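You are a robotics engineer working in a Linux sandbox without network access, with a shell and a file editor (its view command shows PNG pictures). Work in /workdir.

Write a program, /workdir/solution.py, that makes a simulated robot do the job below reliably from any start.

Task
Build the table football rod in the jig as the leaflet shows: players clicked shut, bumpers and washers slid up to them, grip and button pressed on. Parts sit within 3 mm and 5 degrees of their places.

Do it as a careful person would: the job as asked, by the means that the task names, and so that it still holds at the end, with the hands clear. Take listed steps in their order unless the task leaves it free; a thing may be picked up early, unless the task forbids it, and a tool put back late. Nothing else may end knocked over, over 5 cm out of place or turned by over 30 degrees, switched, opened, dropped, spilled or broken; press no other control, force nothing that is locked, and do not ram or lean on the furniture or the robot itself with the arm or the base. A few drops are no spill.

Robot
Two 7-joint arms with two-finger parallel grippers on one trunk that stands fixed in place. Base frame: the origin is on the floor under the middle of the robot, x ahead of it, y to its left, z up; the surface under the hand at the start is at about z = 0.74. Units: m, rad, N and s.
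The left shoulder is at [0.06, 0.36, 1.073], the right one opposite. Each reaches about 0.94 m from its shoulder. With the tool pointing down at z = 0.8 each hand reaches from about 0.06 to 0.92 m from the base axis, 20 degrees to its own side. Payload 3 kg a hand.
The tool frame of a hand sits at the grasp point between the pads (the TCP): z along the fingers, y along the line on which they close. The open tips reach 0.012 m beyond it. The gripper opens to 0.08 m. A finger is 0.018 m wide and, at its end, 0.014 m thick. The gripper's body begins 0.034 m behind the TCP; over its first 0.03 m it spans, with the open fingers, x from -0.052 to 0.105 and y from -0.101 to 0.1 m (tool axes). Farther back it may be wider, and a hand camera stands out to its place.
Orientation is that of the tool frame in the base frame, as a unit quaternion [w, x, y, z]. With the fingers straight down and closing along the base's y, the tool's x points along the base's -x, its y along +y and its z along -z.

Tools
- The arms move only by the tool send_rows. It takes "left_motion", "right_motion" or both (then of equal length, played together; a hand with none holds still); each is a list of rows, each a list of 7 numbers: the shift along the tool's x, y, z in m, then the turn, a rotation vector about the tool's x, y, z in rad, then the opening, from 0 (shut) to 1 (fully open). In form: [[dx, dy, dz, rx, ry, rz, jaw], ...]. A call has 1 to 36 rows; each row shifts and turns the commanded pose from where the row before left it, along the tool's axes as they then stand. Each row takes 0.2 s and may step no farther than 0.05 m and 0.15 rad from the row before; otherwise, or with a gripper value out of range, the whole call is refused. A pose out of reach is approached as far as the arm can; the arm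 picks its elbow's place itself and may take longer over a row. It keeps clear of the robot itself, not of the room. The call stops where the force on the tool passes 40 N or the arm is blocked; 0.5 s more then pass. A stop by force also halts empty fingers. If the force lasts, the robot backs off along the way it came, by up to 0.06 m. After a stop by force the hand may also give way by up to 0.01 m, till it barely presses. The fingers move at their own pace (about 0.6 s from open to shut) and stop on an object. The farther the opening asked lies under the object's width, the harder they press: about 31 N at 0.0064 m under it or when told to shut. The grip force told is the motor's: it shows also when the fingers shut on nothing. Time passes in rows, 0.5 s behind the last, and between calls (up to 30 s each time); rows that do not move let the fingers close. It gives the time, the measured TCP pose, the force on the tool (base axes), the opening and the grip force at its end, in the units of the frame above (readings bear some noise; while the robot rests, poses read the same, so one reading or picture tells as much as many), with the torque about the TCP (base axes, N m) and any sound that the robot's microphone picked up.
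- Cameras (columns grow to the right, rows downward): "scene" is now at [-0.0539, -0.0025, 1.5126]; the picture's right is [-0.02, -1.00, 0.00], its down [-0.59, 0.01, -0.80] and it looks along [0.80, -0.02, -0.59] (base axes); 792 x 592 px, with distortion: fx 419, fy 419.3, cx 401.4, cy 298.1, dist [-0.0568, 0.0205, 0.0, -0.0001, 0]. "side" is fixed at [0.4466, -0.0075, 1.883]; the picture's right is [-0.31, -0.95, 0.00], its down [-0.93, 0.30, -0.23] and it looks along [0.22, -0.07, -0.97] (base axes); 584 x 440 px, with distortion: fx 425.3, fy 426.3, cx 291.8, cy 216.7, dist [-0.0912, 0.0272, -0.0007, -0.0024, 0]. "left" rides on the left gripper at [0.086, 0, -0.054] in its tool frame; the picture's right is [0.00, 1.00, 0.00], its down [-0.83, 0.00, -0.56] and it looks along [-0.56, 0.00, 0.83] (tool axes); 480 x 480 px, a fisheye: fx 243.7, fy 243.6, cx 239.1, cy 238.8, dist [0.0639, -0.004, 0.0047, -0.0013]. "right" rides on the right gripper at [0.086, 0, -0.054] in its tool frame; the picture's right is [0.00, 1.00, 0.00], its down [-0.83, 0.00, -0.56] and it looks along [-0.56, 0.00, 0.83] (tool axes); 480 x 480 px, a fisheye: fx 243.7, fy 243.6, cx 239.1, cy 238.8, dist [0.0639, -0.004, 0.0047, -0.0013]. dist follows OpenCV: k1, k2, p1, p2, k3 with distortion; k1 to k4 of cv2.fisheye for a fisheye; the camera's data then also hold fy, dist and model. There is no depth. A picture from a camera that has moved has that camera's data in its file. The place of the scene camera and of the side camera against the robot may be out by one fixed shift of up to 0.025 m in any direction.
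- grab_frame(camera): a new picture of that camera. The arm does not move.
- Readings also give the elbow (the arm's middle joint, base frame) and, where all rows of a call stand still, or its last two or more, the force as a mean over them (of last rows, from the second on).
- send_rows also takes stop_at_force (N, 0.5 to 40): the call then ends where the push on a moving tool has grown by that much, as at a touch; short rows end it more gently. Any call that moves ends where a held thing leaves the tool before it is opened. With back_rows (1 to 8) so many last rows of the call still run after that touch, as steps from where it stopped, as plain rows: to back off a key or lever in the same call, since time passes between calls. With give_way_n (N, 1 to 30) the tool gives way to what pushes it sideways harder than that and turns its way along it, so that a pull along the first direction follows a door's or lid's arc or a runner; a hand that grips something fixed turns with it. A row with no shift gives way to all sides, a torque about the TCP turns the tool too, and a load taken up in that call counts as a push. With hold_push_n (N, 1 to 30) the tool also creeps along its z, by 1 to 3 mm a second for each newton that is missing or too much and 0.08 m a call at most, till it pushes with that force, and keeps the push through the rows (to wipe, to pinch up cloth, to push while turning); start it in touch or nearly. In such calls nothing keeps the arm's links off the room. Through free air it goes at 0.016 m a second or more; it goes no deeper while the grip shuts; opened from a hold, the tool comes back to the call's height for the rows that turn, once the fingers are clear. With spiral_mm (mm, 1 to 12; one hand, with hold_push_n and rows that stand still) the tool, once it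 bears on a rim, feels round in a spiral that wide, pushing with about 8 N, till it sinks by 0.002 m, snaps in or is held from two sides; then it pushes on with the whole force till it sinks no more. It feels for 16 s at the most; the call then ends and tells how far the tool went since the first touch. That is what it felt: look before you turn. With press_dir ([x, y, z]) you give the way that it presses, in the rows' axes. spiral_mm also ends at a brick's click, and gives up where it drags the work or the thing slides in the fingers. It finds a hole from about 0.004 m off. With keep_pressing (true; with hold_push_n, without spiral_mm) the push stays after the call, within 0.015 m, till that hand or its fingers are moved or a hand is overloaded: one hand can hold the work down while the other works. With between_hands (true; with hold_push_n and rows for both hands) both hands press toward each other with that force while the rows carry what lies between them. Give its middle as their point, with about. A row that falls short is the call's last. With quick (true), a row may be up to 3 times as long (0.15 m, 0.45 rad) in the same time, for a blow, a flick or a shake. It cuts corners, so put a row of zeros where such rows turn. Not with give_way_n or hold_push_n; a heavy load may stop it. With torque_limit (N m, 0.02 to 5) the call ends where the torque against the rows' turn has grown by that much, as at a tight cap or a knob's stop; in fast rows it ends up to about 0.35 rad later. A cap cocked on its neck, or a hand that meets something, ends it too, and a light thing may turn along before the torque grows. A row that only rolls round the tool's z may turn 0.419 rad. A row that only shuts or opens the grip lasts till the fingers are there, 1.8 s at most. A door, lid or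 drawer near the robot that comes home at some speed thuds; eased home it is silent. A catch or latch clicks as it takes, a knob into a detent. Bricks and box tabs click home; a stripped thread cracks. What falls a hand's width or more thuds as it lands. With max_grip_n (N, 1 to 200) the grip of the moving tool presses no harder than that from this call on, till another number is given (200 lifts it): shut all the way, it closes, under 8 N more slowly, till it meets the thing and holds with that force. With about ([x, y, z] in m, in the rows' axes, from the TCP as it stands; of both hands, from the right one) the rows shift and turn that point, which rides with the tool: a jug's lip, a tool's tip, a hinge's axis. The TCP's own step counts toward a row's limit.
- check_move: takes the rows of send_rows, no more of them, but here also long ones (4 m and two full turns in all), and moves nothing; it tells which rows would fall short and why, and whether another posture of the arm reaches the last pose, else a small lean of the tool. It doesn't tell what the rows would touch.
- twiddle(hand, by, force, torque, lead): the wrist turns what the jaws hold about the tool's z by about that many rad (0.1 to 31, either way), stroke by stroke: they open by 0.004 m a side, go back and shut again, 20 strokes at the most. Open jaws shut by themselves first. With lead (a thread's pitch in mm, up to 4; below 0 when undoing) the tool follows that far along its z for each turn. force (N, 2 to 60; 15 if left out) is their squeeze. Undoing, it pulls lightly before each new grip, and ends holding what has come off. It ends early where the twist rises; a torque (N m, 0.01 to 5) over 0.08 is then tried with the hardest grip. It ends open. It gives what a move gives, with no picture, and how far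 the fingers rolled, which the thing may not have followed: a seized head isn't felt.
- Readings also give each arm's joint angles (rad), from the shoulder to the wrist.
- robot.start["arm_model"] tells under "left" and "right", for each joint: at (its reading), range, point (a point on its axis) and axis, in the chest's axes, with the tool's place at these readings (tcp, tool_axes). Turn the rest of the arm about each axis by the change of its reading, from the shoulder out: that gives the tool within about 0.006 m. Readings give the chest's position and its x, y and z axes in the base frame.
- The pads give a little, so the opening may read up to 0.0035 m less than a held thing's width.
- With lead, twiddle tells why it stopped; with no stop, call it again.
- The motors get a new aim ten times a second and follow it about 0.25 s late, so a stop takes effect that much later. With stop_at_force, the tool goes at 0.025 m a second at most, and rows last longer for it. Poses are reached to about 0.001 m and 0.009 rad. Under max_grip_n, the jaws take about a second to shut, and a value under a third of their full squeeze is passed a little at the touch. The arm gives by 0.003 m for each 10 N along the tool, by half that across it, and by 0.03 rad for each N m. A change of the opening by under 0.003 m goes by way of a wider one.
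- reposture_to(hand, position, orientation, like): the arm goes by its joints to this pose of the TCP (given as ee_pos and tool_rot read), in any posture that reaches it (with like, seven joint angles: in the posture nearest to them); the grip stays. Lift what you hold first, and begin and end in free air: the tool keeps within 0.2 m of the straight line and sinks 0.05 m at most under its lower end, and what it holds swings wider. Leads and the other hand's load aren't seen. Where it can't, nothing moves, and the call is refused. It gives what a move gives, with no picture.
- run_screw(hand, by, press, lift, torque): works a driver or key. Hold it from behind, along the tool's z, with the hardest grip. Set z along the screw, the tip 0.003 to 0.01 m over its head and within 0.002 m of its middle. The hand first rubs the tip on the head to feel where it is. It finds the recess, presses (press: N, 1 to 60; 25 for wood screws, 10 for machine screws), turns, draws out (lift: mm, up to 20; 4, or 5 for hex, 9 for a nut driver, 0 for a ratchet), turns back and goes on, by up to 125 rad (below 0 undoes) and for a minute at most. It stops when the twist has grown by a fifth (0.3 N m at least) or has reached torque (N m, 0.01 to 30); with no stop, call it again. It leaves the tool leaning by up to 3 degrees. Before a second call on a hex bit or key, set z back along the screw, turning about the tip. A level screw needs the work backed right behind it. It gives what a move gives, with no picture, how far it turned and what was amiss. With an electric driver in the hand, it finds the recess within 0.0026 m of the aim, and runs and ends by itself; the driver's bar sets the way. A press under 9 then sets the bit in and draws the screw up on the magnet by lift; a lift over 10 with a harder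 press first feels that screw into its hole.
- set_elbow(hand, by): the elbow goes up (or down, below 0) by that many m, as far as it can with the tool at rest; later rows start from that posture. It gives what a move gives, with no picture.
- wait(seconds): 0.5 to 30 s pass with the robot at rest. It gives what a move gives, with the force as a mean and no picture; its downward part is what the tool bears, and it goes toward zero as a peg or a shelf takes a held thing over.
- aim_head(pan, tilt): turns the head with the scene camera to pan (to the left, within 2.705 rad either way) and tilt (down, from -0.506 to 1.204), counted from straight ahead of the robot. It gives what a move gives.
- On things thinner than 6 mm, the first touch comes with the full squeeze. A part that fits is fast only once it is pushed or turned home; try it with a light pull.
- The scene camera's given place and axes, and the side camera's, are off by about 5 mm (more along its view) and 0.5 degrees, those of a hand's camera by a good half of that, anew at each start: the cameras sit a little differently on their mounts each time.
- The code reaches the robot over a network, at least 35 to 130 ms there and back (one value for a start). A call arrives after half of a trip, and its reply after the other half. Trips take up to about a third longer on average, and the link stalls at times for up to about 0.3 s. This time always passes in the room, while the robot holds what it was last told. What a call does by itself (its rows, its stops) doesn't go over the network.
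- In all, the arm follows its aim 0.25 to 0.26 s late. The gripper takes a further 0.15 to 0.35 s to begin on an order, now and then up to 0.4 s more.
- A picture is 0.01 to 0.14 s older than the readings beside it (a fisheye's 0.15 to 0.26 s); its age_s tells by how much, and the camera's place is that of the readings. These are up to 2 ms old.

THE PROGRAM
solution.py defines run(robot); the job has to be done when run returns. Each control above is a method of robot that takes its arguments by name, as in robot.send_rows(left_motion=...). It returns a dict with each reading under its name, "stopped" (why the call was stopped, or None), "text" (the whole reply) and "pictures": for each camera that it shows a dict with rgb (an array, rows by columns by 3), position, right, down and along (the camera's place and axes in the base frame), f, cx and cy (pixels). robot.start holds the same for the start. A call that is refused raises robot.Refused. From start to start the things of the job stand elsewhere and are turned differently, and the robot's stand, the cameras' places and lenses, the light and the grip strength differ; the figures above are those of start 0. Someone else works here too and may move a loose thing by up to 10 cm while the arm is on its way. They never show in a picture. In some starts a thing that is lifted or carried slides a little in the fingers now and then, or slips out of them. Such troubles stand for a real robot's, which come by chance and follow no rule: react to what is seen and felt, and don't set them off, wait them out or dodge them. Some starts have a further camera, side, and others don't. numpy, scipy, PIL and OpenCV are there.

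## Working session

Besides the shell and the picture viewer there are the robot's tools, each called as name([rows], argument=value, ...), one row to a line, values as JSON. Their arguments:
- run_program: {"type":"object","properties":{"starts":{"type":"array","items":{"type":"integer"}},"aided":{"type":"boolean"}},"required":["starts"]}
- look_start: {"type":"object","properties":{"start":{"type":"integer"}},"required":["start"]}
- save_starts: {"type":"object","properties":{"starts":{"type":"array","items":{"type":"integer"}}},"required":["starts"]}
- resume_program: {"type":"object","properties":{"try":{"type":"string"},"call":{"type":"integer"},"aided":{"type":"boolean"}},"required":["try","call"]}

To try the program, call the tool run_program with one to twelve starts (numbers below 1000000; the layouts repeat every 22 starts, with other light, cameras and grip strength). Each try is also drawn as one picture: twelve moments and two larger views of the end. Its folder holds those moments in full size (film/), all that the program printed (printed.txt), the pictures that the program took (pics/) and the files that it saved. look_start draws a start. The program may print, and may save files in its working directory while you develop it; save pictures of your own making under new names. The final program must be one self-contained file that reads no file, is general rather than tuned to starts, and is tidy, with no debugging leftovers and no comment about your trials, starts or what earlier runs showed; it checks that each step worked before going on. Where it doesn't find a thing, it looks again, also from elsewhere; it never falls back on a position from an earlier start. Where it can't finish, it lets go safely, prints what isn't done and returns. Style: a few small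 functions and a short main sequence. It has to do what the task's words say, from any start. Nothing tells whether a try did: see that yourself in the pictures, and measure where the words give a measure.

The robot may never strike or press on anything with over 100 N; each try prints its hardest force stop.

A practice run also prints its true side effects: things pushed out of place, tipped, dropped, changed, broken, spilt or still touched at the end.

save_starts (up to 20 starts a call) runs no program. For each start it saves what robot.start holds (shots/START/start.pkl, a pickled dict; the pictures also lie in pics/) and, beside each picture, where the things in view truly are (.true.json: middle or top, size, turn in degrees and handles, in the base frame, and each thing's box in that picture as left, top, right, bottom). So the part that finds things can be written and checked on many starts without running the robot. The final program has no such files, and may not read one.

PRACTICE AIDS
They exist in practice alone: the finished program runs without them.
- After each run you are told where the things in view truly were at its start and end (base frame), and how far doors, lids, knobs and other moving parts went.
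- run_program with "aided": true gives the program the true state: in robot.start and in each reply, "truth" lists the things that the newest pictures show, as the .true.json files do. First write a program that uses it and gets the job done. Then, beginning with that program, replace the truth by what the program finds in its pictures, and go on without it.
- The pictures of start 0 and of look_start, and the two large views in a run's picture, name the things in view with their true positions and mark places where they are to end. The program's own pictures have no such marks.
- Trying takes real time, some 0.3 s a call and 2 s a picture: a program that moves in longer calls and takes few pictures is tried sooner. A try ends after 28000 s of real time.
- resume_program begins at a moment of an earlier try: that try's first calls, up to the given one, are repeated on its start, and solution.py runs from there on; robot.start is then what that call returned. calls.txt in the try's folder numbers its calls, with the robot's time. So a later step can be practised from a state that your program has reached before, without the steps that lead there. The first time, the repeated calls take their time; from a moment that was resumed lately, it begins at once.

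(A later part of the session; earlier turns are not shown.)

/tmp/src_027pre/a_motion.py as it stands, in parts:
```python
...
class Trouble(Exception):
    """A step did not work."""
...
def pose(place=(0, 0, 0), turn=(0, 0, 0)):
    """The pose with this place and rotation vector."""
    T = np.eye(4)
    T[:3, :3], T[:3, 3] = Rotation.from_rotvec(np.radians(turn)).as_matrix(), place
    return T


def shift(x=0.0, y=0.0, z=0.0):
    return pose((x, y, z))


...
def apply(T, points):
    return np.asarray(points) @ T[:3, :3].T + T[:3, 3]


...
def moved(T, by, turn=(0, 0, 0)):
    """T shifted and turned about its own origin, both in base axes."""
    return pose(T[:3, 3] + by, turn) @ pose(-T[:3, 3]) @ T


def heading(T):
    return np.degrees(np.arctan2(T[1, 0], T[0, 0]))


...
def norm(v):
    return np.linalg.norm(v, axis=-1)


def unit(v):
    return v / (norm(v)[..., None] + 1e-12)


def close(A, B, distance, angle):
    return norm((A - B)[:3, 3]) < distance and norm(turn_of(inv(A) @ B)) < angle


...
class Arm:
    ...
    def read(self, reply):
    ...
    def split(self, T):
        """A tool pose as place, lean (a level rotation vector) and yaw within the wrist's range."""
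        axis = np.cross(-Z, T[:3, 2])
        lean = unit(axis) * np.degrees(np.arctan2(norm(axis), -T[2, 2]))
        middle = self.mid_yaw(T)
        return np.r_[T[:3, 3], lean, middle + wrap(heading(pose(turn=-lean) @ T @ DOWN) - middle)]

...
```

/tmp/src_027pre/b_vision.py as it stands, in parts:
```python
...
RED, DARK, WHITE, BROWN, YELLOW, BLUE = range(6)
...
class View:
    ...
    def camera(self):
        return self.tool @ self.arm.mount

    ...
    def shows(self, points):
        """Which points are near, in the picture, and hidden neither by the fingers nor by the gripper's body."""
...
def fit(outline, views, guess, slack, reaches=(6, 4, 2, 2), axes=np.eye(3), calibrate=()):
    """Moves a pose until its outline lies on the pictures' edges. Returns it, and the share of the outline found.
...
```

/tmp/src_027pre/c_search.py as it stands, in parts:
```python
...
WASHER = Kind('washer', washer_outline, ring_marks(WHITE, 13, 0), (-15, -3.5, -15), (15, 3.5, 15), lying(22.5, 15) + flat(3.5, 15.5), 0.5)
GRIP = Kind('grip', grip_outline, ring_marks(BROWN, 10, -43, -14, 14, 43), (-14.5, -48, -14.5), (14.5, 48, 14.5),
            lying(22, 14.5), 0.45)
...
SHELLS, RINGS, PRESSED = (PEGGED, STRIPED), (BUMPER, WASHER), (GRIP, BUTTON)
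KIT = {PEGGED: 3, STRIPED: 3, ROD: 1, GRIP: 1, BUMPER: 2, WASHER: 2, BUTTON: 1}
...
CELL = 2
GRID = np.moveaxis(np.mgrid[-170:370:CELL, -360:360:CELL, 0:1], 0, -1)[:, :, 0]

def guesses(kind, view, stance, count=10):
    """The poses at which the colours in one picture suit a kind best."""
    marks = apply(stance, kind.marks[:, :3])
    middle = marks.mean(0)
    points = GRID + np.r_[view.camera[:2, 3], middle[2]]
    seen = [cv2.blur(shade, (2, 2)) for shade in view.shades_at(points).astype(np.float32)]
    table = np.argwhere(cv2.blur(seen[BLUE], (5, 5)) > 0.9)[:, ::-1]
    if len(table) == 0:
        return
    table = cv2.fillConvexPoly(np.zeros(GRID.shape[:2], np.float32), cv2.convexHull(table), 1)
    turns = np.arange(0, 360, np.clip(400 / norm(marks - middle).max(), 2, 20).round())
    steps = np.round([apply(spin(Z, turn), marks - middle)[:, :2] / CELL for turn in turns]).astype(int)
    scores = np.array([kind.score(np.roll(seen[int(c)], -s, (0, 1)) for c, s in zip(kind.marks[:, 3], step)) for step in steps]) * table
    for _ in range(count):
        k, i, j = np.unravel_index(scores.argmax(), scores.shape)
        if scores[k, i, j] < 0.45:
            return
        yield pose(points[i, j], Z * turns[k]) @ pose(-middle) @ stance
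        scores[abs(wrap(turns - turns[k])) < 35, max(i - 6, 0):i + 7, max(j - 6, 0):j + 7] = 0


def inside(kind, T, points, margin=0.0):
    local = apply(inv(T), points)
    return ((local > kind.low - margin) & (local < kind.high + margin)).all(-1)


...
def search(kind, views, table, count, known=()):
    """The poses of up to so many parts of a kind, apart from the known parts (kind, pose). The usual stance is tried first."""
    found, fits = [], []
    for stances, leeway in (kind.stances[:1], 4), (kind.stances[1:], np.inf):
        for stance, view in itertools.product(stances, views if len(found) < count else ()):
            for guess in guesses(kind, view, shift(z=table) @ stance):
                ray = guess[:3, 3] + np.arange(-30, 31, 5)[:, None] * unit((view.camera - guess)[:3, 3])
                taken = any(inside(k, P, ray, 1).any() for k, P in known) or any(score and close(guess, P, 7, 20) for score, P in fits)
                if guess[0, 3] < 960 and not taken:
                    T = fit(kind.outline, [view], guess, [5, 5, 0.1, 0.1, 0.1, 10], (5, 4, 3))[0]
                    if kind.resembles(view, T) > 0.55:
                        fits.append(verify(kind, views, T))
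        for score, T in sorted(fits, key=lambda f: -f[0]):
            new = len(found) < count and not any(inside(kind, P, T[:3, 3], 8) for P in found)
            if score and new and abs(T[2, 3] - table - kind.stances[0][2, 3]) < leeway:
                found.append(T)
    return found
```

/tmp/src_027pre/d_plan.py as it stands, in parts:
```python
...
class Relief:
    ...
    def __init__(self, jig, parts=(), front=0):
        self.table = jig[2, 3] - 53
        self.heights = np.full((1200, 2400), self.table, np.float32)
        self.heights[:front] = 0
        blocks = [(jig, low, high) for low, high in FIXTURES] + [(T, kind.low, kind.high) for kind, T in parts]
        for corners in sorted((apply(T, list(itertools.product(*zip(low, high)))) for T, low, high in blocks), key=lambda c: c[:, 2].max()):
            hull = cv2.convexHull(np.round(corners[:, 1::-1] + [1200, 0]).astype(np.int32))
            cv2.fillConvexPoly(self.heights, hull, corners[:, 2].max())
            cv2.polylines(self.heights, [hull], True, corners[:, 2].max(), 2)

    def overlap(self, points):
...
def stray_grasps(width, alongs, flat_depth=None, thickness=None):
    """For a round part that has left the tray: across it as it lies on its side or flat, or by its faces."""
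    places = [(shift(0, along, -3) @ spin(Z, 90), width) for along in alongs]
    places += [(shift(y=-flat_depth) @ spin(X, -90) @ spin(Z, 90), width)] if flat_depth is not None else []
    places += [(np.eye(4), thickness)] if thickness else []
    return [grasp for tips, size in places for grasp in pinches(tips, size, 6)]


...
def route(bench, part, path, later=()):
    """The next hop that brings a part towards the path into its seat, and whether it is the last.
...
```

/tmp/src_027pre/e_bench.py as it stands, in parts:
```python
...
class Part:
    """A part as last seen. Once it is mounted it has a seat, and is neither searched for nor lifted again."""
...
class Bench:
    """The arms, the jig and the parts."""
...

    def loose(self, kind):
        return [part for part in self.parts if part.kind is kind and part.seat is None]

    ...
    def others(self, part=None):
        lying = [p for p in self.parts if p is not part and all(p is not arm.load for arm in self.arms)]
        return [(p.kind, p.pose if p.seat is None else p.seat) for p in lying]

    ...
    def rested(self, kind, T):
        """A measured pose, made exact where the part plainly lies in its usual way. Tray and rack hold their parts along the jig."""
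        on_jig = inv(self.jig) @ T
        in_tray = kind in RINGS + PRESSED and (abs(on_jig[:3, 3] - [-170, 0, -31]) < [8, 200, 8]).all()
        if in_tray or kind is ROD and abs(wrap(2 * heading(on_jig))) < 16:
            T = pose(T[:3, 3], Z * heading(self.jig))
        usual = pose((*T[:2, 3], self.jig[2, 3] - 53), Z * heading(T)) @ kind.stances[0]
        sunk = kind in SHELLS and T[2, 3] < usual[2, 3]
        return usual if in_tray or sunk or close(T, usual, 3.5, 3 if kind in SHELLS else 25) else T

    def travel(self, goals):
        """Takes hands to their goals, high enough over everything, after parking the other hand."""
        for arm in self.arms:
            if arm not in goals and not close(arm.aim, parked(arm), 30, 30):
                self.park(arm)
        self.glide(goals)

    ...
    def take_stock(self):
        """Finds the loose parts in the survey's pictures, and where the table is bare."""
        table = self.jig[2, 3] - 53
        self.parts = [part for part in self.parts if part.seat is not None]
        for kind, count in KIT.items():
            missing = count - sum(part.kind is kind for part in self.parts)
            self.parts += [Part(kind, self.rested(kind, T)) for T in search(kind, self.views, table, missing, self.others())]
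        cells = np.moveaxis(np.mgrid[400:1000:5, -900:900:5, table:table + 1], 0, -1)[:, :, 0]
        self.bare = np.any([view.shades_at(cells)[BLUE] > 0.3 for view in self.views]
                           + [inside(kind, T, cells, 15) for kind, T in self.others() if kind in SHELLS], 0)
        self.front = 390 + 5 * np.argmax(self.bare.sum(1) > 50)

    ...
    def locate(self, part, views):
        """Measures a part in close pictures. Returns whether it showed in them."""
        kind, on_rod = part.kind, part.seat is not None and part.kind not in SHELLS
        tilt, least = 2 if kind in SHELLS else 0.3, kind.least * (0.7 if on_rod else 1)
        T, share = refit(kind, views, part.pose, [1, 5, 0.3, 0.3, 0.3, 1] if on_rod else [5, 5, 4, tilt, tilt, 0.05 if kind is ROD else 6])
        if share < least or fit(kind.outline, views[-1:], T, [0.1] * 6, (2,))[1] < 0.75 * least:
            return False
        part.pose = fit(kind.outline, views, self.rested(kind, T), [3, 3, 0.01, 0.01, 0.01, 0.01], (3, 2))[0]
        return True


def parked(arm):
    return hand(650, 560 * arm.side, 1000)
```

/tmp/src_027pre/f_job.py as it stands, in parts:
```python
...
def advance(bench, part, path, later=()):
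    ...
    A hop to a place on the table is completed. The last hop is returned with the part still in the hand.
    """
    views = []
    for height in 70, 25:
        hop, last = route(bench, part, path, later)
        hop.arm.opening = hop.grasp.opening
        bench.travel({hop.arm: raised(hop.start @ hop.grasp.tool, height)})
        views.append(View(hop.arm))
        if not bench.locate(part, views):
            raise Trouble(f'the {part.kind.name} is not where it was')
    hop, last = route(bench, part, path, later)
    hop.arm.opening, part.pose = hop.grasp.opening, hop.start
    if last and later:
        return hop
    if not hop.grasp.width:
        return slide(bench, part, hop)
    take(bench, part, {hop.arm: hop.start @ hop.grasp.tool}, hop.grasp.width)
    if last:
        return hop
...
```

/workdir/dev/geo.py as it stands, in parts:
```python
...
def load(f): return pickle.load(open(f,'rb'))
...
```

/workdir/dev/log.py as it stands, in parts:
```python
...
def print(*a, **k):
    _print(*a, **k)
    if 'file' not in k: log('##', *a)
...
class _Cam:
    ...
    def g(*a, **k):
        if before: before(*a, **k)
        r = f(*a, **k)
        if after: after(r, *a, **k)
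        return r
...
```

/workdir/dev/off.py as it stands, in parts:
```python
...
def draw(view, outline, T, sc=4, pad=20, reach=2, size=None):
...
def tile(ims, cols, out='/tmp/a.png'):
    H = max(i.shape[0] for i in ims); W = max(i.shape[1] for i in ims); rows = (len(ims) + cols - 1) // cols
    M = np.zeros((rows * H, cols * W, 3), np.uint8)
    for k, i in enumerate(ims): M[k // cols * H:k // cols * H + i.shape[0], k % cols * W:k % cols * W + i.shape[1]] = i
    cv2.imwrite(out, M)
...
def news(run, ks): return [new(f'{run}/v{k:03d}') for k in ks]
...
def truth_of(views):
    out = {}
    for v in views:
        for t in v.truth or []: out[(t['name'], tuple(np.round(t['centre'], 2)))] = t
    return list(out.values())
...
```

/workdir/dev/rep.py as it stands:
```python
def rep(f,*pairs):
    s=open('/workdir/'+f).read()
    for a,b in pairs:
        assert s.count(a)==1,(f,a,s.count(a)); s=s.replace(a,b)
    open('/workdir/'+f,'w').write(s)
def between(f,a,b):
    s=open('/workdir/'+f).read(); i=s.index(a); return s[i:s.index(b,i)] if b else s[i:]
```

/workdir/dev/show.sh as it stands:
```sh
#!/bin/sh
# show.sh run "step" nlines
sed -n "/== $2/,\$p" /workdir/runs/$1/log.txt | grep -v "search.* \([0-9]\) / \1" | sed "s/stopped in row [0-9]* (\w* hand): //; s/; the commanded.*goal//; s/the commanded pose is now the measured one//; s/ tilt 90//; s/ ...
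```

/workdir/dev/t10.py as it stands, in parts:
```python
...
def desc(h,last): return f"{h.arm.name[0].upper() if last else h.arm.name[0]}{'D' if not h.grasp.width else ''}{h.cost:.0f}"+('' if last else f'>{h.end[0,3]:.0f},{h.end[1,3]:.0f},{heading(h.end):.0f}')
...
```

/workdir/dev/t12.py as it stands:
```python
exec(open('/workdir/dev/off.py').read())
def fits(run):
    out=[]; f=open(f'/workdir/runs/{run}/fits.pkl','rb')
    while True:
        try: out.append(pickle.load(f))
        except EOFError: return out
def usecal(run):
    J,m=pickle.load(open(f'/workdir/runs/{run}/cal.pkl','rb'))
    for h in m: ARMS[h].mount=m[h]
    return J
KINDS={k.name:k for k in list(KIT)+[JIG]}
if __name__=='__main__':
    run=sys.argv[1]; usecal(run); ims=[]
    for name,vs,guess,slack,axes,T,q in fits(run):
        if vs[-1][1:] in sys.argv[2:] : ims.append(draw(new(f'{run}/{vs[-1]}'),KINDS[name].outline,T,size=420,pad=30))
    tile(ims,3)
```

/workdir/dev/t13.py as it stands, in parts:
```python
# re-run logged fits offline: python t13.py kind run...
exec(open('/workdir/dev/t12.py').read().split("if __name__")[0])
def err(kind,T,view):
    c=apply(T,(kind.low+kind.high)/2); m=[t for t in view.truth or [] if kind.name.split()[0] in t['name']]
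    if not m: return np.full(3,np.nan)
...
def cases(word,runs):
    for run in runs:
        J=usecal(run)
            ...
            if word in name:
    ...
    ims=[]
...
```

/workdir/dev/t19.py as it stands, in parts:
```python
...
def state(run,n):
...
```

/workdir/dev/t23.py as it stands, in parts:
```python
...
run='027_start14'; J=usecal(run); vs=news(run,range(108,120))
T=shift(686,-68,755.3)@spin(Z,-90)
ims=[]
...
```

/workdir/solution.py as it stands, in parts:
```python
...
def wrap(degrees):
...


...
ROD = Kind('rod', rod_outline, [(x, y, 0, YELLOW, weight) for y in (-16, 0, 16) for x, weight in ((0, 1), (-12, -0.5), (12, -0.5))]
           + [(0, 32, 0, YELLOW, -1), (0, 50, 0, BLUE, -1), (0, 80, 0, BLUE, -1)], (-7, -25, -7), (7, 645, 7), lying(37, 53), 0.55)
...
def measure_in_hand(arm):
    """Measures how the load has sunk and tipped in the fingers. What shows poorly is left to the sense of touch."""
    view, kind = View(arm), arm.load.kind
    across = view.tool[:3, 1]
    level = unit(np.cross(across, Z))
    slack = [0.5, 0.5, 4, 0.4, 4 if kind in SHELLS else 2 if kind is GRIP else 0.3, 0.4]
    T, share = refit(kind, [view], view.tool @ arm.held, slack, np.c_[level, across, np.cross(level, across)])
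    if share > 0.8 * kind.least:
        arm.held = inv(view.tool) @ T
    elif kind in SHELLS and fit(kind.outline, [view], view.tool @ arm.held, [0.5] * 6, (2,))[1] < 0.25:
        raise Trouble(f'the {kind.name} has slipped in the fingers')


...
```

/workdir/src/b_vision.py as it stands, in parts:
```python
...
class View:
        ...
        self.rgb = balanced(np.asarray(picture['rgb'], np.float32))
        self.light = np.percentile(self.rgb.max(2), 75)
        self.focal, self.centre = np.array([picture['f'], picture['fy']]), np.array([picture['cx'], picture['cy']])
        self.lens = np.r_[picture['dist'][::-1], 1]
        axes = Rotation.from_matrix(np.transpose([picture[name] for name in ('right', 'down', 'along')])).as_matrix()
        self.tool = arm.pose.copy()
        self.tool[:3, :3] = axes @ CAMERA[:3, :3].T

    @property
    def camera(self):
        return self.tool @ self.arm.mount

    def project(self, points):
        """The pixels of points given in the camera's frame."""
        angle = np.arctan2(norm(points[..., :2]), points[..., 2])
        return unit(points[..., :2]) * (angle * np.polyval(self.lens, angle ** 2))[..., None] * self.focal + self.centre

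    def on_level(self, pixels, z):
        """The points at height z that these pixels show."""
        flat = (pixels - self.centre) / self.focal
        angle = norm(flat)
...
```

View /tmp/a.png

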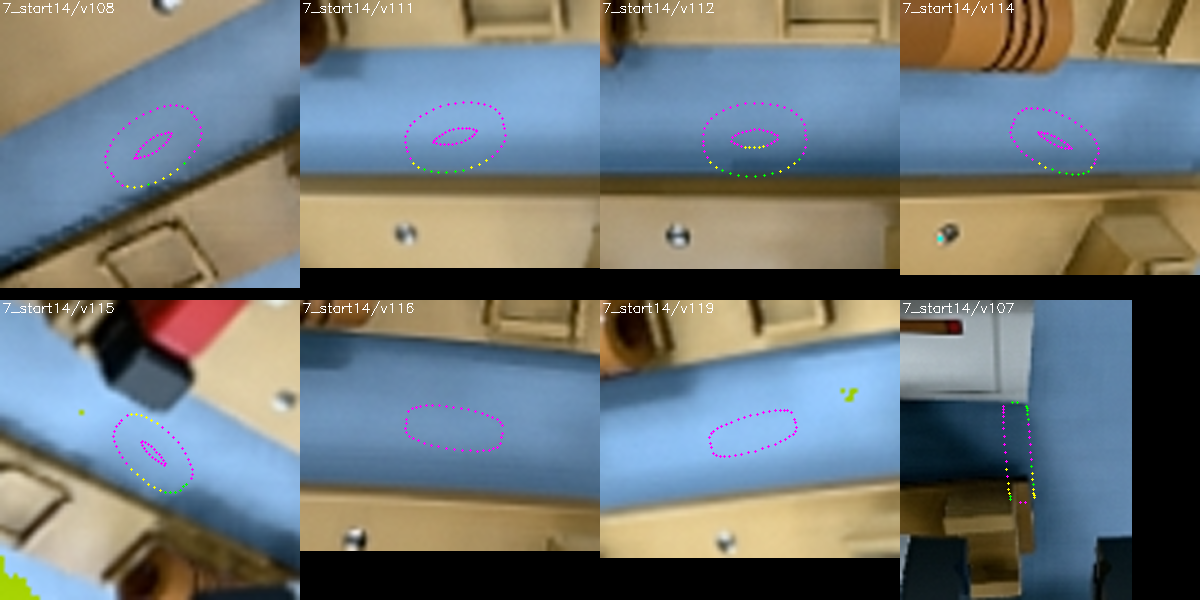

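```bash
cd /workdir && cat > dev/t24.py <<'EOF'
import pickle,glob,sys,numpy as np
for f in sorted(glob.glob(f'/workdir/runs/{sys.argv[1]}/v*.pkl'))[int(sys.argv[3]):]:
    p=pickle.load(open(f,'rb')); s=[((np.array(t['centre'])*1000).round().astype(int).tolist(),t.get('yaw'),t.get('tilt')) for t in p['truth'] or [] if sys.argv[2] in t['name'] and abs(t['centre'][2]-.792)>.003 and abs(t['centre'][0]-.641)>.002]
    if s: print(f[-8:-4],*s,end=' | ')
EOF
python3 dev/t24.py 027_start14 washer 80
```

```text
v082 ([763, -529, 755], 180.0, 90) | v083 ([763, -529, 755], 180.0, 90) | v084 ([763, -529, 755], 180.0, 90) | v085 ([763, -529, 755], 180.0, 90) | v086 ([763, -529, 755], 180.0, 90) | v087 ([763, -529, 755], 180.0, 90) | v088 ([756, -560, 786], 134.0, 90) | v089 ([767, -572, 755], 135.0, 90) | v090 ([767, -572, 755], 135.0, 90) | v091 ([767, -572, 755], 135.0, 90) | v092 ([767, -572, 755], 135.0, 90) | v093 ([767, -572, 755], 135.0, 90) | v094 ([767, -572, 755], 135.0, 90) | v095 ([767, -572, 755], 135.0, 90) | v096 ([767, -572, 755], 135.0, 90) | v097 ([767, -572, 755], 135.0, 90) | v098 ([767, -572, 755], 135.0, 90) | v099 ([767, -572, 755], 135.0, 90) | v100 ([767, -572, 755], 135.0, 90) | v101 ([767, -572, 755], 135.0, 90) | v102 ([767, -572, 755], 135.0, 90) | v103 ([767, -572, 755], 135.0, 90) | v104 ([767, -572, 755], 135.0, 90) | v105 ([767, -572, 755], 135.0, 90) | v106 ([767, -572, 755], 135.0, 90) | v107 ([767, -572, 755], 135.0, 90) | v108 ([767, -572, 755], 135.0, 90) | v109 ([767, -572, 755], 135.0, 90) | v110 ([767, -572, 755], 135.0, 90) | v111 ([767, -572, 755], 135.0, 90) | v112 ([767, -572, 755], 135.0, 90) | v113 ([767, -572, 755], 135.0, 90) | v114 ([767, -572, 755], 135.0, 90) | v115 ([767, -572, 755], 135.0, 90) | v116 ([767, -572, 755], 135.0,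 90) | v117 ([767, -572, 755], 135.0, 90) | v118 ([767, -572, 755], 135.0, 90) | v119 ([767, -572, 755], 135.0, 90) | v120 ([767, -572, 755], 135.0, 90) | v121 ([767, -572, 755], 135.0, 90) | v122 ([767, -572, 755], 135.0, 90) | v123 ([767, -572, 755], 135.0, 90) | v124 ([767, -572, 755], 135.0, 90) | v125 ([767, -572, 755], 135.0, 90) | v126 ([767, -572, 755], 135.0, 90) | v127 ([767, -572, 755], 135.0, 90) | v128 ([767, -572, 755], 135.0, 90) | v129 ([767, -572, 755], 135.0, 90) | v130 ([767, -572, 755], 135.0, 90) | v131 ([767, -572, 755], 135.0, 90) | v132 ([767, -572, 755], 135.0, 90) | v133 ([767, -572, 755], 135.0, 90) | v134 ([767, -572, 755], 135.0, 90) | v135 ([767, -572, 755], 135.0, 90) | v136 ([767, -572, 755], 135.0, 90) | v137 ([767, -572, 755], 135.0, 90) | v138 ([767, -572, 755], 135.0, 90) | v139 ([767, -572, 755], 135.0, 90) | v140 ([767, -572, 755], 135.0, 90) | v141 ([767, -572, 755], 135.0, 90) | v142 ([767, -572, 755], 135.0, 90) | v143 ([767, -572, 755], 135.0, 90) | v144 ([767, -572, 755], 135.0, 90) | v145 ([767, -572, 755], 135.0, 90) | v146 ([767, -572, 755], 135.0, 90) | v147 ([767, -572, 755], 135.0, 90) | v148 ([767, -572, 755], 135.0, 90) | v149 ([767, -572, 755], 135.0, 90) | v150 ([767, -572, 755], 135.0, 90) | v151 ([767, -572, 755], 135.0, 90) | v152 ([767, -572, 755], 135.0, 90) | v153 ([767, -572, 755], 135.0, 90) | v154 ([767, -572, 755], 135.0, 90) | v155 ([767, -572, 755], 135.0, 90) | v156 ([767, -572, 755], 135.0, 90) | v157 ([767, -572, 755], 135.0, 90) | v158 ([767, -572, 755], 135.0, 90) | v159 ([767, -572, 755], 135.0, 90) | v160 ([767, -572, 755], 135.0, 90) | v161 ([767, -572, 755], 135.0, 90) | v162 ([767, -572, 755], 135.0, 90) | v163 ([767, -572, 755], 135.0, 90) | v164 ([767, -572, 755], 135.0, 90) | v165 ([767, -572,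 755], 135.0, 90) | v166 ([767, -572, 755], 135.0, 90) | v167 ([767, -572, 755], 135.0, 90) | v168 ([767, -572, 755], 135.0, 90) | v169 ([767, -572, 755], 135.0, 90) | v170 ([767, -572, 755], 135.0, 90) | v171 ([767, -572, 755], 135.0, 90) | v172 ([767, -572, 755], 135.0, 90) | v173 ([767, -572, 755], 135.0, 90) | v174 ([767, -572, 755], 135.0, 90) | v175 ([688, -79, 781], -90.0, 90) | v176 ([686, -68, 755], -90.0, 90) | 
```

```bash
cd /workdir && sh dev/show.sh 027_start14 "left washer" 200 170 | tail -14; sed -i 's/T=shift(686,-68,755.3)@spin(Z,-90)/T=shift(767,-572,755.3)@spin(Z,135)/; s/^T2=.*//; s/^for v in vs\[:4\].*//; s/^    if v.shows(T2.*//' dev/t23.py && echo "ims+=[draw(new(run+'/v176'),washer_outline,shift(686,-68,755.3)@spin(Z,-90),size=300,pad=25),draw(new(run+'/v089'),washer_outline,T,size=300,pad=25)]; tile(ims,4)" >> dev/t23.py; python3 dev/t23.py
```

```text
 fit washer [v173] q0.96 [767.1 -571.6 754.8] d [0.9 0.6 -0.2 0. -0. 0.9] err [0.1 0.4 -0.2] 
 fit washer [v173, v174] q0.99 [767.3 -571.5 754.4] d [0.1 0.1 -0.4 -0.1 0.1 0. ] err [0.3 0.5 -0.6] 
 hop right via cost 8.6 open 46 [767. -571. 760. -0. 0. 0. 45.] -> [685. -80. 760. 0. 0. -0. 180.]
 creep c704 r [-0. -0. -25.] False off [-0.3 -0.9 -1. ] w45.5 F [-1.1 -0.4 -0.4]
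 fit washer [v175] q0.85 [687.6 -78.5 779.8] d [-0.2 0. -0.1 0. -0. -0. ] err [-0.4 0.5 -1.2] 
 c715 t1570 r [685.4 -80.3 759.5] w28.6 F [0.5 -0.4 -0.3] {stop_a: 5} STOP 
 c716 t1571 r [685.5 -80.3 759.5] w28.6 F [0. -0.6 1.2] {stop_a: 5} STOP 
 creep c716 r [-0. -0. -20.] True off [0.6 -0.3 3.1] w28.6 F [0. -0.6 1.2]
 gap -0.9
 fit washer [v176] q0.29 [687.9 -76.2 753.1] d [2.3 4.2 -0.9 0. -0. 2. ] err [1.9 -8.2 -1.9] 
## left washer: the washer is not where it was
 state8
== parking (call 723, real 2269s) [-50 19 34 107 -13 57 -11] [29 44 7 71 0 63 34]
## Not done: left washer, grip, button, last check of the left washer, last check of the right washer
027_start14/v110 [ 819.47 -461.59 1003.93] 1.0 0.56 [[], []]
027_start14/v114 [ 531.58 -332.97  984.35] 0.5 0.9 [[], [array([ 764., -566.,  755.]), array([ 765., -566.,  755.]), array([ 776., -580.,  755.]), array([ 779., -577.,  755.]), array([ 778., -580.,  755.]), array([ 773., -580.,  755.]), array([ 764., -575.,  755.]), array([ 781., -572.,  755.]), array([ 765., -578.,  755.])]]
027_start14/v118 [ 609.67 -499.1  1055.23] 1.0 0.9 [[], []]
1.7826923076923078 1.8930555555555557
```

View /tmp/a.png

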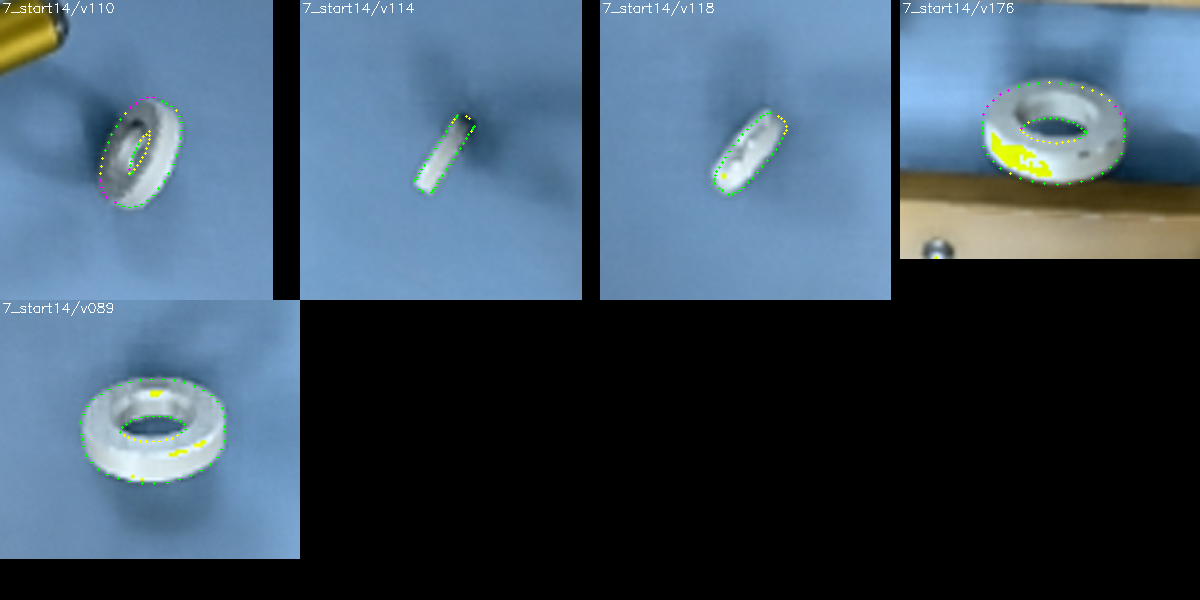

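```bash
cd /workdir && cat > dev/t25.py <<'EOF'
exec(open("/workdir/dev/t12.py").read().rsplit("if __name__",1)[0])
run='027_start14'; J=usecal(run); vs=news(run,[110,114,118,82,83,84,85])
for v in vs:
    print(v.name,[g[:2,3].round().astype(int).tolist() for g in guesses(WASHER,v,shift(z=740.3+15),30)])
EOF
python3 dev/t25.py
```

```text
027_start14/v110 [[764, -318], [764, -114], [766, -338], [804, -382], [766, -136], [763, -114], [765, -336], [765, -322], [767, -150], [801, -382], [759, -329], [774, -121], [776, -329], [764, -343], [764, -149], [808, -393], [766, -572], [766, -134], [767, -318], [767, -120], [771, -336], [809, -380], [769, -315], [769, -117], [769, -331], [769, -135], [803, -381], [768, -149], [764, -121], [762, -328]]
027_start14/v114 [[764, -566], [765, -566], [776, -580], [750, -554], [779, -577], [778, -580], [773, -580], [764, -575], [781, -572], [765, -578], [772, -564], [763, -569], [631, -377], [638, -377]]
027_start14/v118 [[796, -341], [800, -327], [834, -377], [934, -451], [798, -313], [805, -338], [821, -384], [933, -446], [933, -412], [794, -330], [808, -328], [942, -448], [761, -570], [801, -338], [801, -324], [843, -377], [939, -453], [801, -341], [805, -327], [803, -313], [825, -380], [937, -446], [806, -338], [934, -408], [938, -438], [808, -324], [797, -338], [941, -446], [759, -568], [799, -324]]
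027_start14/v082 [[637, 12], [795, -194], [795, 0], [799, -386], [799, -372], [799, -176], [799, 14], [841, -190], [841, -172], [797, 28], [635, 9], [797, -379], [797, -181], [797, -1], [806, 13], [792, -185], [792, 11], [794, -377], [806, -185], [808, -377], [807, 15], [647, 11], [799, -379], [799, -189], [801, -175], [803, 6], [803, 20], [641, 12], [799, -194], [803, -386]]
027_start14/v083 []
027_start14/v084 [[758, -529], [798, -341], [802, -327], [936, -451], [800, -313], [934, -446], [806, -340], [836, -432], [838, -418], [805, -326], [799, -340], [941, -446], [800, -324], [804, -339], [940, -451], [760, -527], [806, -321], [798, -340], [938, -446], [802, -322], [837, -432], [837, -418], [937, -440], [795, -332], [809, -330], [933, -408], [940, -444], [800, -336], [800, -322], [839, -442]]
027_start14/v085 [[640, 0], [798, -46], [798, -28], [796, -39], [793, -41], [807, -43], [798, -37], [800, -50], [648, 0], [802, -28], [802, -41], [796, -41], [809, -43], [793, -37], [806, -39], [836, 97], [834, 99], [834, 91], [836, 93], [933, 69], [933, 73], [831, 35], [836, 83], [834, 85], [634, 3], [834, 65], [836, 67], [836, 67], [834, 49], [831, 35]]
```

```bash
cd /workdir && cat > /tmp/e.py <<'EOF'
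exec(open('dev/rep.py').read())
rep('src/c_search.py',
('''def guesses(kind, view, stance, count=10):
    """The poses at which the colours in one picture suit a kind best."""
''','''def corners(T, low, high):
    return apply(T, list(itertools.product(*zip(low, high))))


def open_table(view, points, blue, known):
    """Which points of a level grid lie, as the camera sees them, over the table, within reach and clear of the known parts."""
    mask, eye, first = np.zeros(blue.shape, np.float32), view.camera[:3, 3], points[0, 0]
    table = np.argwhere(cv2.blur(blue, (5, 5)) > 0.9)[:, ::-1]
    if len(table):
        cv2.fillConvexPoly(mask, cv2.convexHull(table), 1)
    for kind, T in known:
        rays = corners(T, kind.low, kind.high) - eye
        shadow = (eye - first + rays * (first - eye)[2] / np.minimum(rays[:, 2:], -1)) / CELL
        cv2.fillConvexPoly(mask, cv2.convexHull(shadow[:, 1::-1].astype(np.int32)), 0)
    return mask * (points[..., 0] < 925)


def guesses(kind, view, stance, known, count=10):
    """The poses at which the colours in one picture suit a kind best."""
'''),
('''    table = np.argwhere(cv2.blur(seen[BLUE], (5, 5)) > 0.9)[:, ::-1]
    if len(table) == 0:
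        return
    table = cv2.fillConvexPoly(np.zeros(GRID.shape[:2], np.float32), cv2.convexHull(table), 1)
''',''),
('''zip(kind.marks[:, 3], step)) for step in steps]) * table
''','''zip(kind.marks[:, 3], step)) for step in steps])
    scores *= open_table(view, points, seen[BLUE], known)
'''),
('''guesses(kind, view, shift(z=table) @ stance):
                ray = guess[:3, 3] + np.arange(-30, 31, 5)[:, None] * unit((view.camera - guess)[:3, 3])
                taken = any(inside(k, P, ray, 1).any() for k, P in known) or any(score and close(guess, P, 7, 20) for score, P in fits)
                if guess[0, 3] < 960 and not taken:
''','''guesses(kind, view, shift(z=table) @ stance, known):
                if not any(score and close(guess, P, 7, 20) for score, P in fits):
'''))
rep('src/d_plan.py',
('''        for corners in sorted((apply(T, list(itertools.product(*zip(low, high)))) for T, low, high in blocks), key=lambda c: c[:, 2].max()):
            hull = cv2.convexHull(np.round(corners[:, 1::-1] + [1200, 0]).astype(np.int32))
            cv2.fillConvexPoly(self.heights, hull, corners[:, 2].max())
            cv2.polylines(self.heights, [hull], True, corners[:, 2].max(), 2)
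''','''        for box in sorted(itertools.starmap(corners, blocks), key=lambda box: box[:, 2].max()):
            hull = cv2.convexHull(np.round(box[:, 1::-1] + [1200, 0]).astype(np.int32))
            cv2.fillConvexPoly(self.heights, hull, box[:, 2].max())
            cv2.polylines(self.heights, [hull], True, box[:, 2].max(), 2)
'''),
('shift(0, along, -3)','shift(0, along, -2)'))
rep('src/e_bench.py',
('''        usual = pose((*T[:2, 3], self.jig[2, 3] - 53), Z * heading(T)) @ kind.stances[0]
        sunk = kind in SHELLS and T[2, 3] < usual[2, 3]
        return usual if in_tray or sunk or close(T, usual, 3.5, 3 if kind in SHELLS else 25) else T
''','''        stances = [pose((*T[:2, 3], self.table), Z * heading(T)) @ stance for stance in kind.stances]
        if in_tray or kind in SHELLS and T[2, 3] < stances[0][2, 3]:
            return stances[0]
        likely = stances if kind in RINGS + PRESSED else stances[:1]
        return next((stance for stance in likely if close(T, stance, 3.5, 3 if kind in SHELLS else 25)), T)
'''),
('''made exact where the part plainly lies in its usual way.''','''made exact where the part plainly lies in a stance.'''),
('''    def loose(self, kind):''','''    @property
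    def table(self):
        return self.jig[2, 3] - 53

    def loose(self, kind):'''),
('''        table = self.jig[2, 3] - 53
        self.parts = [''','''        self.parts = ['''),
('self.views, table, missing','self.views, self.table, missing'),
('table:table + 1]','self.table:self.table + 1]'),
('''        return True


def parked''','''        return True

    def find_again(self, part, views):
        """Searches close pictures for a part that has rolled off or been moved."""
        found = search(part.kind, views, self.table, 1, self.others(part))
        if not found:
            raise Trouble(f'the {part.kind.name} is not where it was')
        part.pose = self.rested(part.kind, found[0])


def parked'''))
rep('src/f_job.py',
('''        if not bench.locate(part, views):
            raise Trouble(f'the {part.kind.name} is not where it was')
''','''        if not bench.locate(part, views):
            return bench.find_again(part, views[-1:])
'''))
EOF
python3 /tmp/e.py; cat > dev/t25.py <<'EOF'
exec(open("/workdir/dev/t19.py").read().rsplit("if __name__",1)[0])
import time
run='027_start14'; J,m=pickle.load(open(f'/workdir/runs/{run}/cal.pkl','rb'))
for h in m: ARMS[h].mount=m[h]
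b=state(run,3); b.front=530
for k,n in (90,8),(108,4),(108,8),(116,4),(121,4),(89,1),(176,1):
    t=time.time(); print(k,n,[np.r_[T[:3,3],heading(T)].round() for T in search(WASHER,news(run,range(k,k+n)),b.table,1,[o for o in b.others() if o[1][0,3]<920 or o[0] is not WASHER])],round(time.time()-t))
for run in '027_start1','027_start9':
    b=state(run,2); b.front=530; p=b.loose(GRIP)[0]; p.pose=b.rested(GRIP,p.pose)
    seat=b.jig@shift(y=-373); path=[seat@shift(y=-53),seat@shift(y=5)]
    for _ in range(3):
        h,last=route(b,p,path); print(desc(h,last),h.end[:3,3].round()); p.pose=h.end
        if last: break
EOF
python3 dev/t25.py
```

```text
90 8 [array([ 641.,    6.,  763., -179.])] 4
108 4 [array([ 770., -565.,  761.,  175.])] 1
108 8 [array([ 766., -572.,  756.,  135.])] 12
116 4 [array([ 763., -571.,  761.,  136.])] 1
121 4 [array([ 766., -570.,  759.,  -54.])] 1
89 1 [array([ 905., -459.,  761.,  -97.])] 0
176 1 [array([682., -68., 760., -94.])] 0
r18>735,-440,-90 [ 735. -440.  754.]
R0 [ 810. -498.  793.]
r15>735,-240,90 [ 735. -240.  755.]
R0 [ 810. -298.  794.]
```

```bash
cd /workdir && cat > dev/t26.py <<'EOF'
# scores of verified candidates, true and false
exec(open('/workdir/dev/t13.py').read().split("if __name__=='__main__':\n    ims")[0])
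from multiprocessing import Pool
def one(a):
    global verify
    run,k,n=a; J=usecal(run); views=news(run,range(k,k+n)); out=[]; tr=type('V',(),{'truth':truth_of(views)})
    v0=verify
    def v(kind,vs,g):
        s,T=v0(kind,vs,g)
        if s: out.append((kind.name,s,norm(err(kind,T,tr)),T[:3,3].round(),run))
        return s,T
    verify=v
    b=Bench.__new__(Bench); b.arms=b.right,b.left=ARMS['right'],ARMS['left']; b.jig=J; b.parts=[]; b.views=views
    b.take_stock(); verify=v0
    print(run,len(b.parts),' '.join(f'{p.kind.name[:2]}{norm(err(p.kind,p.pose,tr)):.0f}' for p in b.parts),flush=True)
    return out
runs=[(d[14:],0,4) for d in sorted(glob.glob('/workdir/runs/025_*')+glob.glob('/workdir/runs/027_*'))]
with Pool(2) as P: R=sum(P.map(one,runs,1),[])
pickle.dump(R,open('/tmp/scores.pkl','wb'))
for k in KIT:
    good=sorted(round(s,2) for n,s,e,T,r in R if n==k.name and e<4); bad=sorted([(round(s,2),round(e)) for n,s,e,T,r in R if n==k.name and not e<4])[::-1]
    print(k.name,len(good),np.percentile(good,[0,5,25,50]),len(bad),[(float(a),b) for a,b in bad[:10]])
EOF
OMP_NUM_THREADS=1 python3 dev/t26.py
```

```text
025_start30 13 pe1 pe2 pe1 st1 st1 st2 ro1 gr2 bu0 bu0 wa2 wa0 bu1
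025_start29 13 pe0 pe0 pe1 st2 st2 st1 ro2 gr2 bu1 bu1 wa1 wa3 bu1
025_start32 13 pe2 pe1 pe1 st0 st2 st1 ro1 gr1 bu1 bu1 wa1 wa1 bu0
025_start31 13 pe0 pe1 pe1 st1 st1 st1 ro1 gr1 bu1 bu1 wa1 wa2 bu1
025_start33 13 pe1 pe1 pe1 st2 st2 st2 ro1 gr2 bu1 bu1 wa1 wa1 bu1
025_start35 13 pe2 pe1 pe1 st1 st2 st1 ro2 gr3 bu1 bu1 wa2 wa1 bu1
025_start37 13 pe1 pe2 pe1 st2 st2 st2 ro3 gr2 bu1 bu1 wa2 wa2 bu2
025_start38 13 pe2 pe1 pe1 st2 st2 st2 ro2 gr2 bu0 bu0 wa0 wa0 bu1
025_start40 13 pe1 pe1 pe1 st1 st1 st2 ro1 gr2 bu0 bu0 wa1 wa0 bu1
025_start39 13 pe2 pe1 pe2 st2 st2 st2 ro3 gr2 bu1 bu1 wa1 wa8 bu2
025_start42 13 pe1 pe2 pe1 st1 st2 st3 ro3 gr2 bu0 bu0 wa1 wa8 bu1
025_start41 13 pe1 pe1 pe0 st1 st1 st1 ro1 gr2 bu0 bu0 wa1 wa1 bu1
027_start1 13 pe2 pe1 pe1 st0 st1 st1 ro1 gr1 bu1 bu1 wa2 wa1 bu1
027_start14 13 pe0 pe1 pe1 st2 st1 st1 ro1 gr2 bu1 bu1 wa1 wa2 bu1
027_start6 13 pe1 pe1 pe1 st1 st2 st2 ro3 gr2 bu1 bu0 wa2 wa2 bu1
027_start9 13 pe1 pe1 pe1 st1 st1 st1 ro2 gr2 bu1 bu0 wa1 wa7 bu1
pegged shell 188 [1.68 1.98 2.03 2.05] 121 [(1.64, 827), (1.64, 827), (1.64, 827), (1.64, 763), (1.64, 763), (1.64, 708), (1.64, 708), (1.64, 699), (1.64, 699), (1.64, 699)]
striped shell 64 [1.7  1.87 1.96 2.02] 7 [(1.57, 7), (1.57, 6), (1.35, 710), (1.28, 327), (1.27, 602), (1.26, 746), (1.24, 662)]
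rod 9 [1.94 1.95 1.96 1.96] 14 [(2.01, 4), (2.0, 6), (2.0, 5), (1.98, 10), (1.98, 9), (1.96, 13), (1.96, 11), (1.96, 5), (1.96, 5), (1.94, 5)]
grip 17 [1.53 1.57 1.65 1.68] 7 [(1.62, 9), (1.61, 7), (1.56, 8), (1.53, 6), (1.51, 5), (1.5, 5), (1.44, 4)]
bumper 175 [1.34 1.53 1.75 1.92] 8 [(1.67, 221), (1.67, 221), (1.65, 220), (1.63, 221), (1.63, 219), (1.63, 219), (1.62, 221), (1.61, 221)]
washer 71 [1.19 1.47 1.77 1.82] 106 [(1.91, 5), (1.91, 5), (1.9, 7), (1.9, 6), (1.9, 6), (1.9, 5), (1.9, 5), (1.89, 7), (1.89, 7), (1.89, 6)]
button 77 [1.53 1.61 1.67 1.75] 87 [(1.91, 9), (1.91, 7), (1.91, 7), (1.91, 7), (1.9, 9), (1.9, 9), (1.9, 9), (1.9, 9), (1.9, 9), (1.9, 7)]
```

```bash
cd /workdir && cat > /tmp/e.py <<'EOF'
exec(open('dev/rep.py').read())
rep('src/e_bench.py',
('''    def travel(self, goals):''','''    def pinned(self, kind, T, views):
        """The pose at rest, with its place on the table measured anew."""
        return fit(kind.outline, views, self.rested(kind, T), [3, 3, 0.01, 0.01, 0.01, 0.01], (4, 3, 2))[0]

    def travel(self, goals):'''),
('Part(kind, self.rested(kind, T)) for T in search','Part(kind, self.pinned(kind, T, self.views)) for T in search'),
('fit(kind.outline, views, self.rested(kind, T), [3, 3, 0.01, 0.01, 0.01, 0.01], (3, 2))[0]','self.pinned(kind, T, views)'),
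('part.pose = self.rested(part.kind, found[0])','part.pose = self.pinned(part.kind, found[0], views)'))
EOF
python3 /tmp/e.py; OMP_NUM_THREADS=1 python3 dev/t26.py | head -16
```

```text
025_start30 13 pe1 pe2 pe1 st1 st1 st2 ro1 gr2 bu0 bu0 wa2 wa0 bu1
025_start29 13 pe0 pe0 pe0 st1 st1 st1 ro1 gr2 bu1 bu0 wa1 wa1 bu1
025_start32 13 pe2 pe1 pe1 st1 st2 st1 ro1 gr1 bu1 bu1 wa1 wa1 bu0
025_start31 13 pe0 pe0 pe1 st1 st1 st1 ro1 gr1 bu1 bu0 wa1 wa0 bu1
025_start33 13 pe1 pe1 pe1 st1 st2 st2 ro1 gr2 bu1 bu1 wa1 wa1 bu2
025_start35 13 pe2 pe1 pe1 st1 st1 st1 ro2 gr3 bu1 bu1 wa2 wa1 bu1
025_start37 13 pe1 pe2 pe1 st2 st2 st2 ro2 gr2 bu1 bu1 wa2 wa2 bu2
025_start38 13 pe2 pe1 pe2 st2 st1 st1 ro2 gr2 bu0 bu0 wa0 wa1 bu1
025_start40 13 pe1 pe1 pe1 st1 st2 st1 ro2 gr2 bu0 bu0 wa1 wa0 bu1
025_start39 13 pe1 pe1 pe1 st2 st2 st2 ro2 gr2 bu1 bu1 wa1 wa8 bu2
025_start42 13 pe1 pe1 pe1 st1 st1 st1 ro1 gr2 bu1 bu0 wa1 wa7 bu1
025_start41 13 pe0 pe1 pe0 st1 st1 st1 ro2 gr2 bu0 bu0 wa1 wa1 bu1
027_start1 13 pe1 pe1 pe1 st1 st1 st1 ro2 gr1 bu1 bu1 wa2 wa1 bu0
027_start14 13 pe0 pe1 pe1 st0 st1 st0 ro2 gr2 bu1 bu1 wa1 wa1 bu1
027_start6 13 pe1 pe1 pe1 st2 st2 st2 ro3 gr2 bu1 bu0 wa1 wa2 bu1
027_start9 13 pe1 pe1 pe1 st1 st1 st1 ro1 gr2 bu1 bu0 wa1 wa5 bu1Exception ignored on flushing sys.stdout:
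BrokenPipeError: [Errno 32] Broken pipe
```

```bash
cd /workdir && cat > dev/t27.py <<'EOF'
exec(open('/workdir/dev/t13.py').read().split("if __name__=='__main__':\n    ims")[0])
ims=[]
for run in '025_start39','025_start42','027_start9':
    J=usecal(run); views=news(run,range(4)); tr=type('V',(),{'truth':truth_of(views)})
    for T in search(WASHER,views,J[2,3]-53,2):
        e=err(WASHER,T,tr); print(run,T[:3,3],heading(T),e)
        if norm(e)>4:
            for v in views:
                if v.shows(T[:3,3]): ims+=[draw(v,washer_outline,T,size=240,pad=15),draw(v,washer_outline,shift(*(T[:3,3]-e)),size=240,pad=15)]
tile(ims,4)
EOF
python3 dev/t27.py
```

```text
025_start39 [641.9  256.23 762.96] 2.23239485205721 [ 0.9   0.23 -0.04]
025_start39 [795.52 570.73 760.4 ] 107.63028329511496 [154.52 314.73  -2.6 ]
025_start42 [641.    55.17 764.22] -5.160892601656655 [ 0.   -0.83  1.22]
025_start42 [ 633.56 -315.82  759.56] 35.619399059366565 [-8.44  0.18 -3.44]
027_start9 [641.69 255.88 763.89] 1.6533484501234315 [ 0.69 -0.12  0.89]
027_start9 [ 794.12 -288.46  764.39] 151.82632575018826 [ 153.12 -172.46    1.39]
```

View /tmp/a.png

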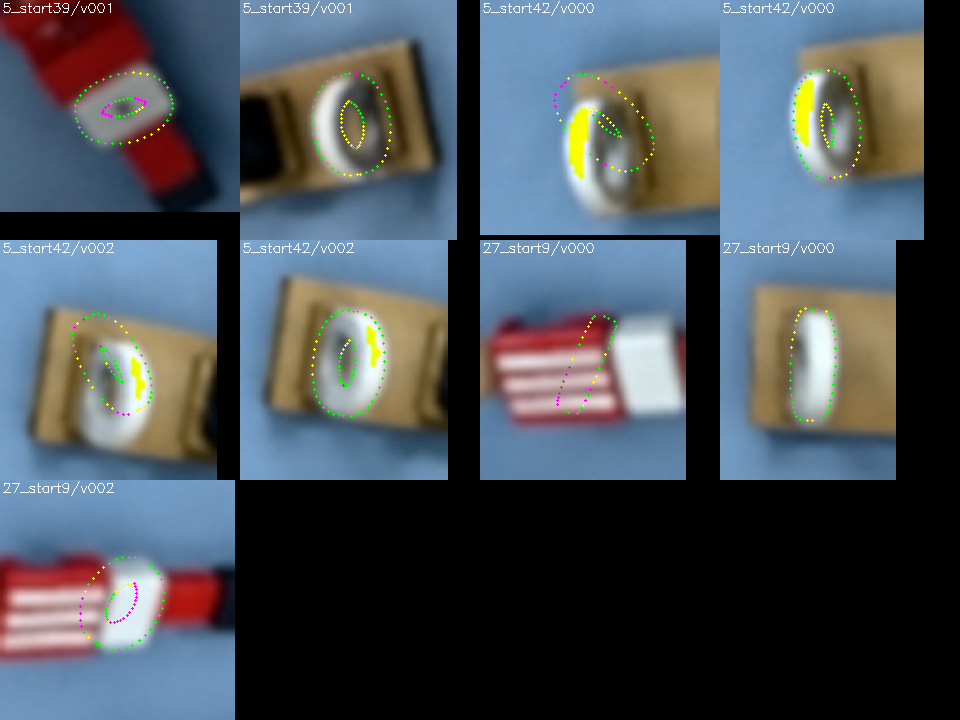

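```bash
cd /workdir && cat > /tmp/e.py <<'EOF'
exec(open('dev/rep.py').read())
rep('src/e_bench.py',
('''        in_tray = kind in RINGS + PRESSED and (abs(on_jig[:3, 3] - [-170, 0, -31]) < [8, 200, 8]).all()
        if in_tray or kind is ROD and abs(wrap(2 * heading(on_jig))) < 16:
            T = pose(T[:3, 3], Z * heading(self.jig))
''','''        if kind in RINGS + PRESSED and (abs(on_jig[:3, 3] - [-170, 0, -31]) < [10, 200, 8]).all():
            return self.jig @ shift(np.clip(on_jig[0, 3], -172.5, -167), on_jig[1, 3], -53) @ kind.stances[0]
        if kind is ROD and abs(wrap(2 * heading(on_jig))) < 16:
            T = pose(T[:3, 3], Z * heading(self.jig))
'''),
('if in_tray or kind in SHELLS and','if kind in SHELLS and'))
EOF
python3 /tmp/e.py; OMP_NUM_THREADS=1 python3 dev/t26.py 2>&1 | cut -c1-100 | head -16;  cat src/[a-z]_*.py dev/log.py dev/x_drop2.py > solution.py; sed -n 15,40p src/e_bench.py
```

```text
025_start30 13 pe1 pe2 pe1 st1 st1 st2 ro1 gr2 bu0 bu0 wa2 wa0 bu1
025_start29 13 pe0 pe0 pe0 st1 st1 st1 ro1 gr2 bu1 bu0 wa1 wa1 bu1
025_start32 13 pe2 pe1 pe1 st1 st2 st1 ro1 gr1 bu1 bu1 wa1 wa1 bu0
025_start31 13 pe0 pe0 pe1 st1 st1 st1 ro1 gr1 bu1 bu1 wa1 wa0 bu1
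025_start33 13 pe1 pe1 pe1 st1 st2 st2 ro1 gr2 bu1 bu1 wa1 wa1 bu2
025_start35 13 pe2 pe1 pe1 st1 st1 st1 ro2 gr3 bu1 bu1 wa2 wa1 bu1
025_start37 13 pe1 pe2 pe1 st2 st2 st2 ro2 gr2 bu1 bu1 wa2 wa2 bu2
025_start38 13 pe2 pe1 pe2 st2 st1 st1 ro2 gr2 bu0 bu0 wa0 wa1 bu1
025_start40 13 pe1 pe1 pe1 st1 st2 st1 ro2 gr2 bu0 bu0 wa1 wa0 bu1
025_start39 13 pe1 pe1 pe1 st2 st2 st2 ro2 gr2 bu1 bu1 wa1 wa8 bu2
025_start42 13 pe1 pe1 pe1 st1 st1 st1 ro1 gr2 bu1 bu0 wa1 wa1 bu1
025_start41 13 pe0 pe1 pe0 st1 st1 st1 ro2 gr2 bu0 bu0 wa1 wa1 bu1
027_start1 13 pe1 pe1 pe1 st1 st1 st1 ro2 gr1 bu1 bu1 wa2 wa1 bu0
027_start14 13 pe0 pe1 pe1 st0 st1 st0 ro2 gr2 bu1 bu1 wa1 wa1 bu1
027_start6 13 pe1 pe1 pe1 st2 st2 st2 ro3 gr2 bu1 bu0 wa1 wa2 bu1
027_start9 13 pe1 pe1 pe1 st1 st1 st1 ro1 gr2 bu1 bu0 wa1 wa5 bu1
    """The arms, the jig and the parts."""

    def __init__(self, robot):
        self.arms = self.right, self.left = Arm(robot, 'right'), Arm(robot, 'left')
        self.jig, self.ready, self.parts, self.views, self.bare = None, False, [], [], None
        self.lookouts, self.front = itertools.cycle(LOOKOUTS), 0

    @property
    def table(self):
        return self.jig[2, 3] - 53

    def loose(self, kind):
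        return [part for part in self.parts if part.kind is kind and part.seat is None]

    def mounted_at(self, seat):
        return next((part for part in self.parts if part.seat is seat), None)

    def others(self, part=None):
        lying = [p for p in self.parts if p is not part and all(p is not arm.load for arm in self.arms)]
        return [(p.kind, p.pose if p.seat is None else p.seat) for p in lying]

    def relief(self, without=None, later=()):
        return Relief(self.jig, [*self.others(without), *later], self.front)

    def is_bare(self, points):
        """Whether the last survey showed the table, or a shell lying on it, at all these points."""
```

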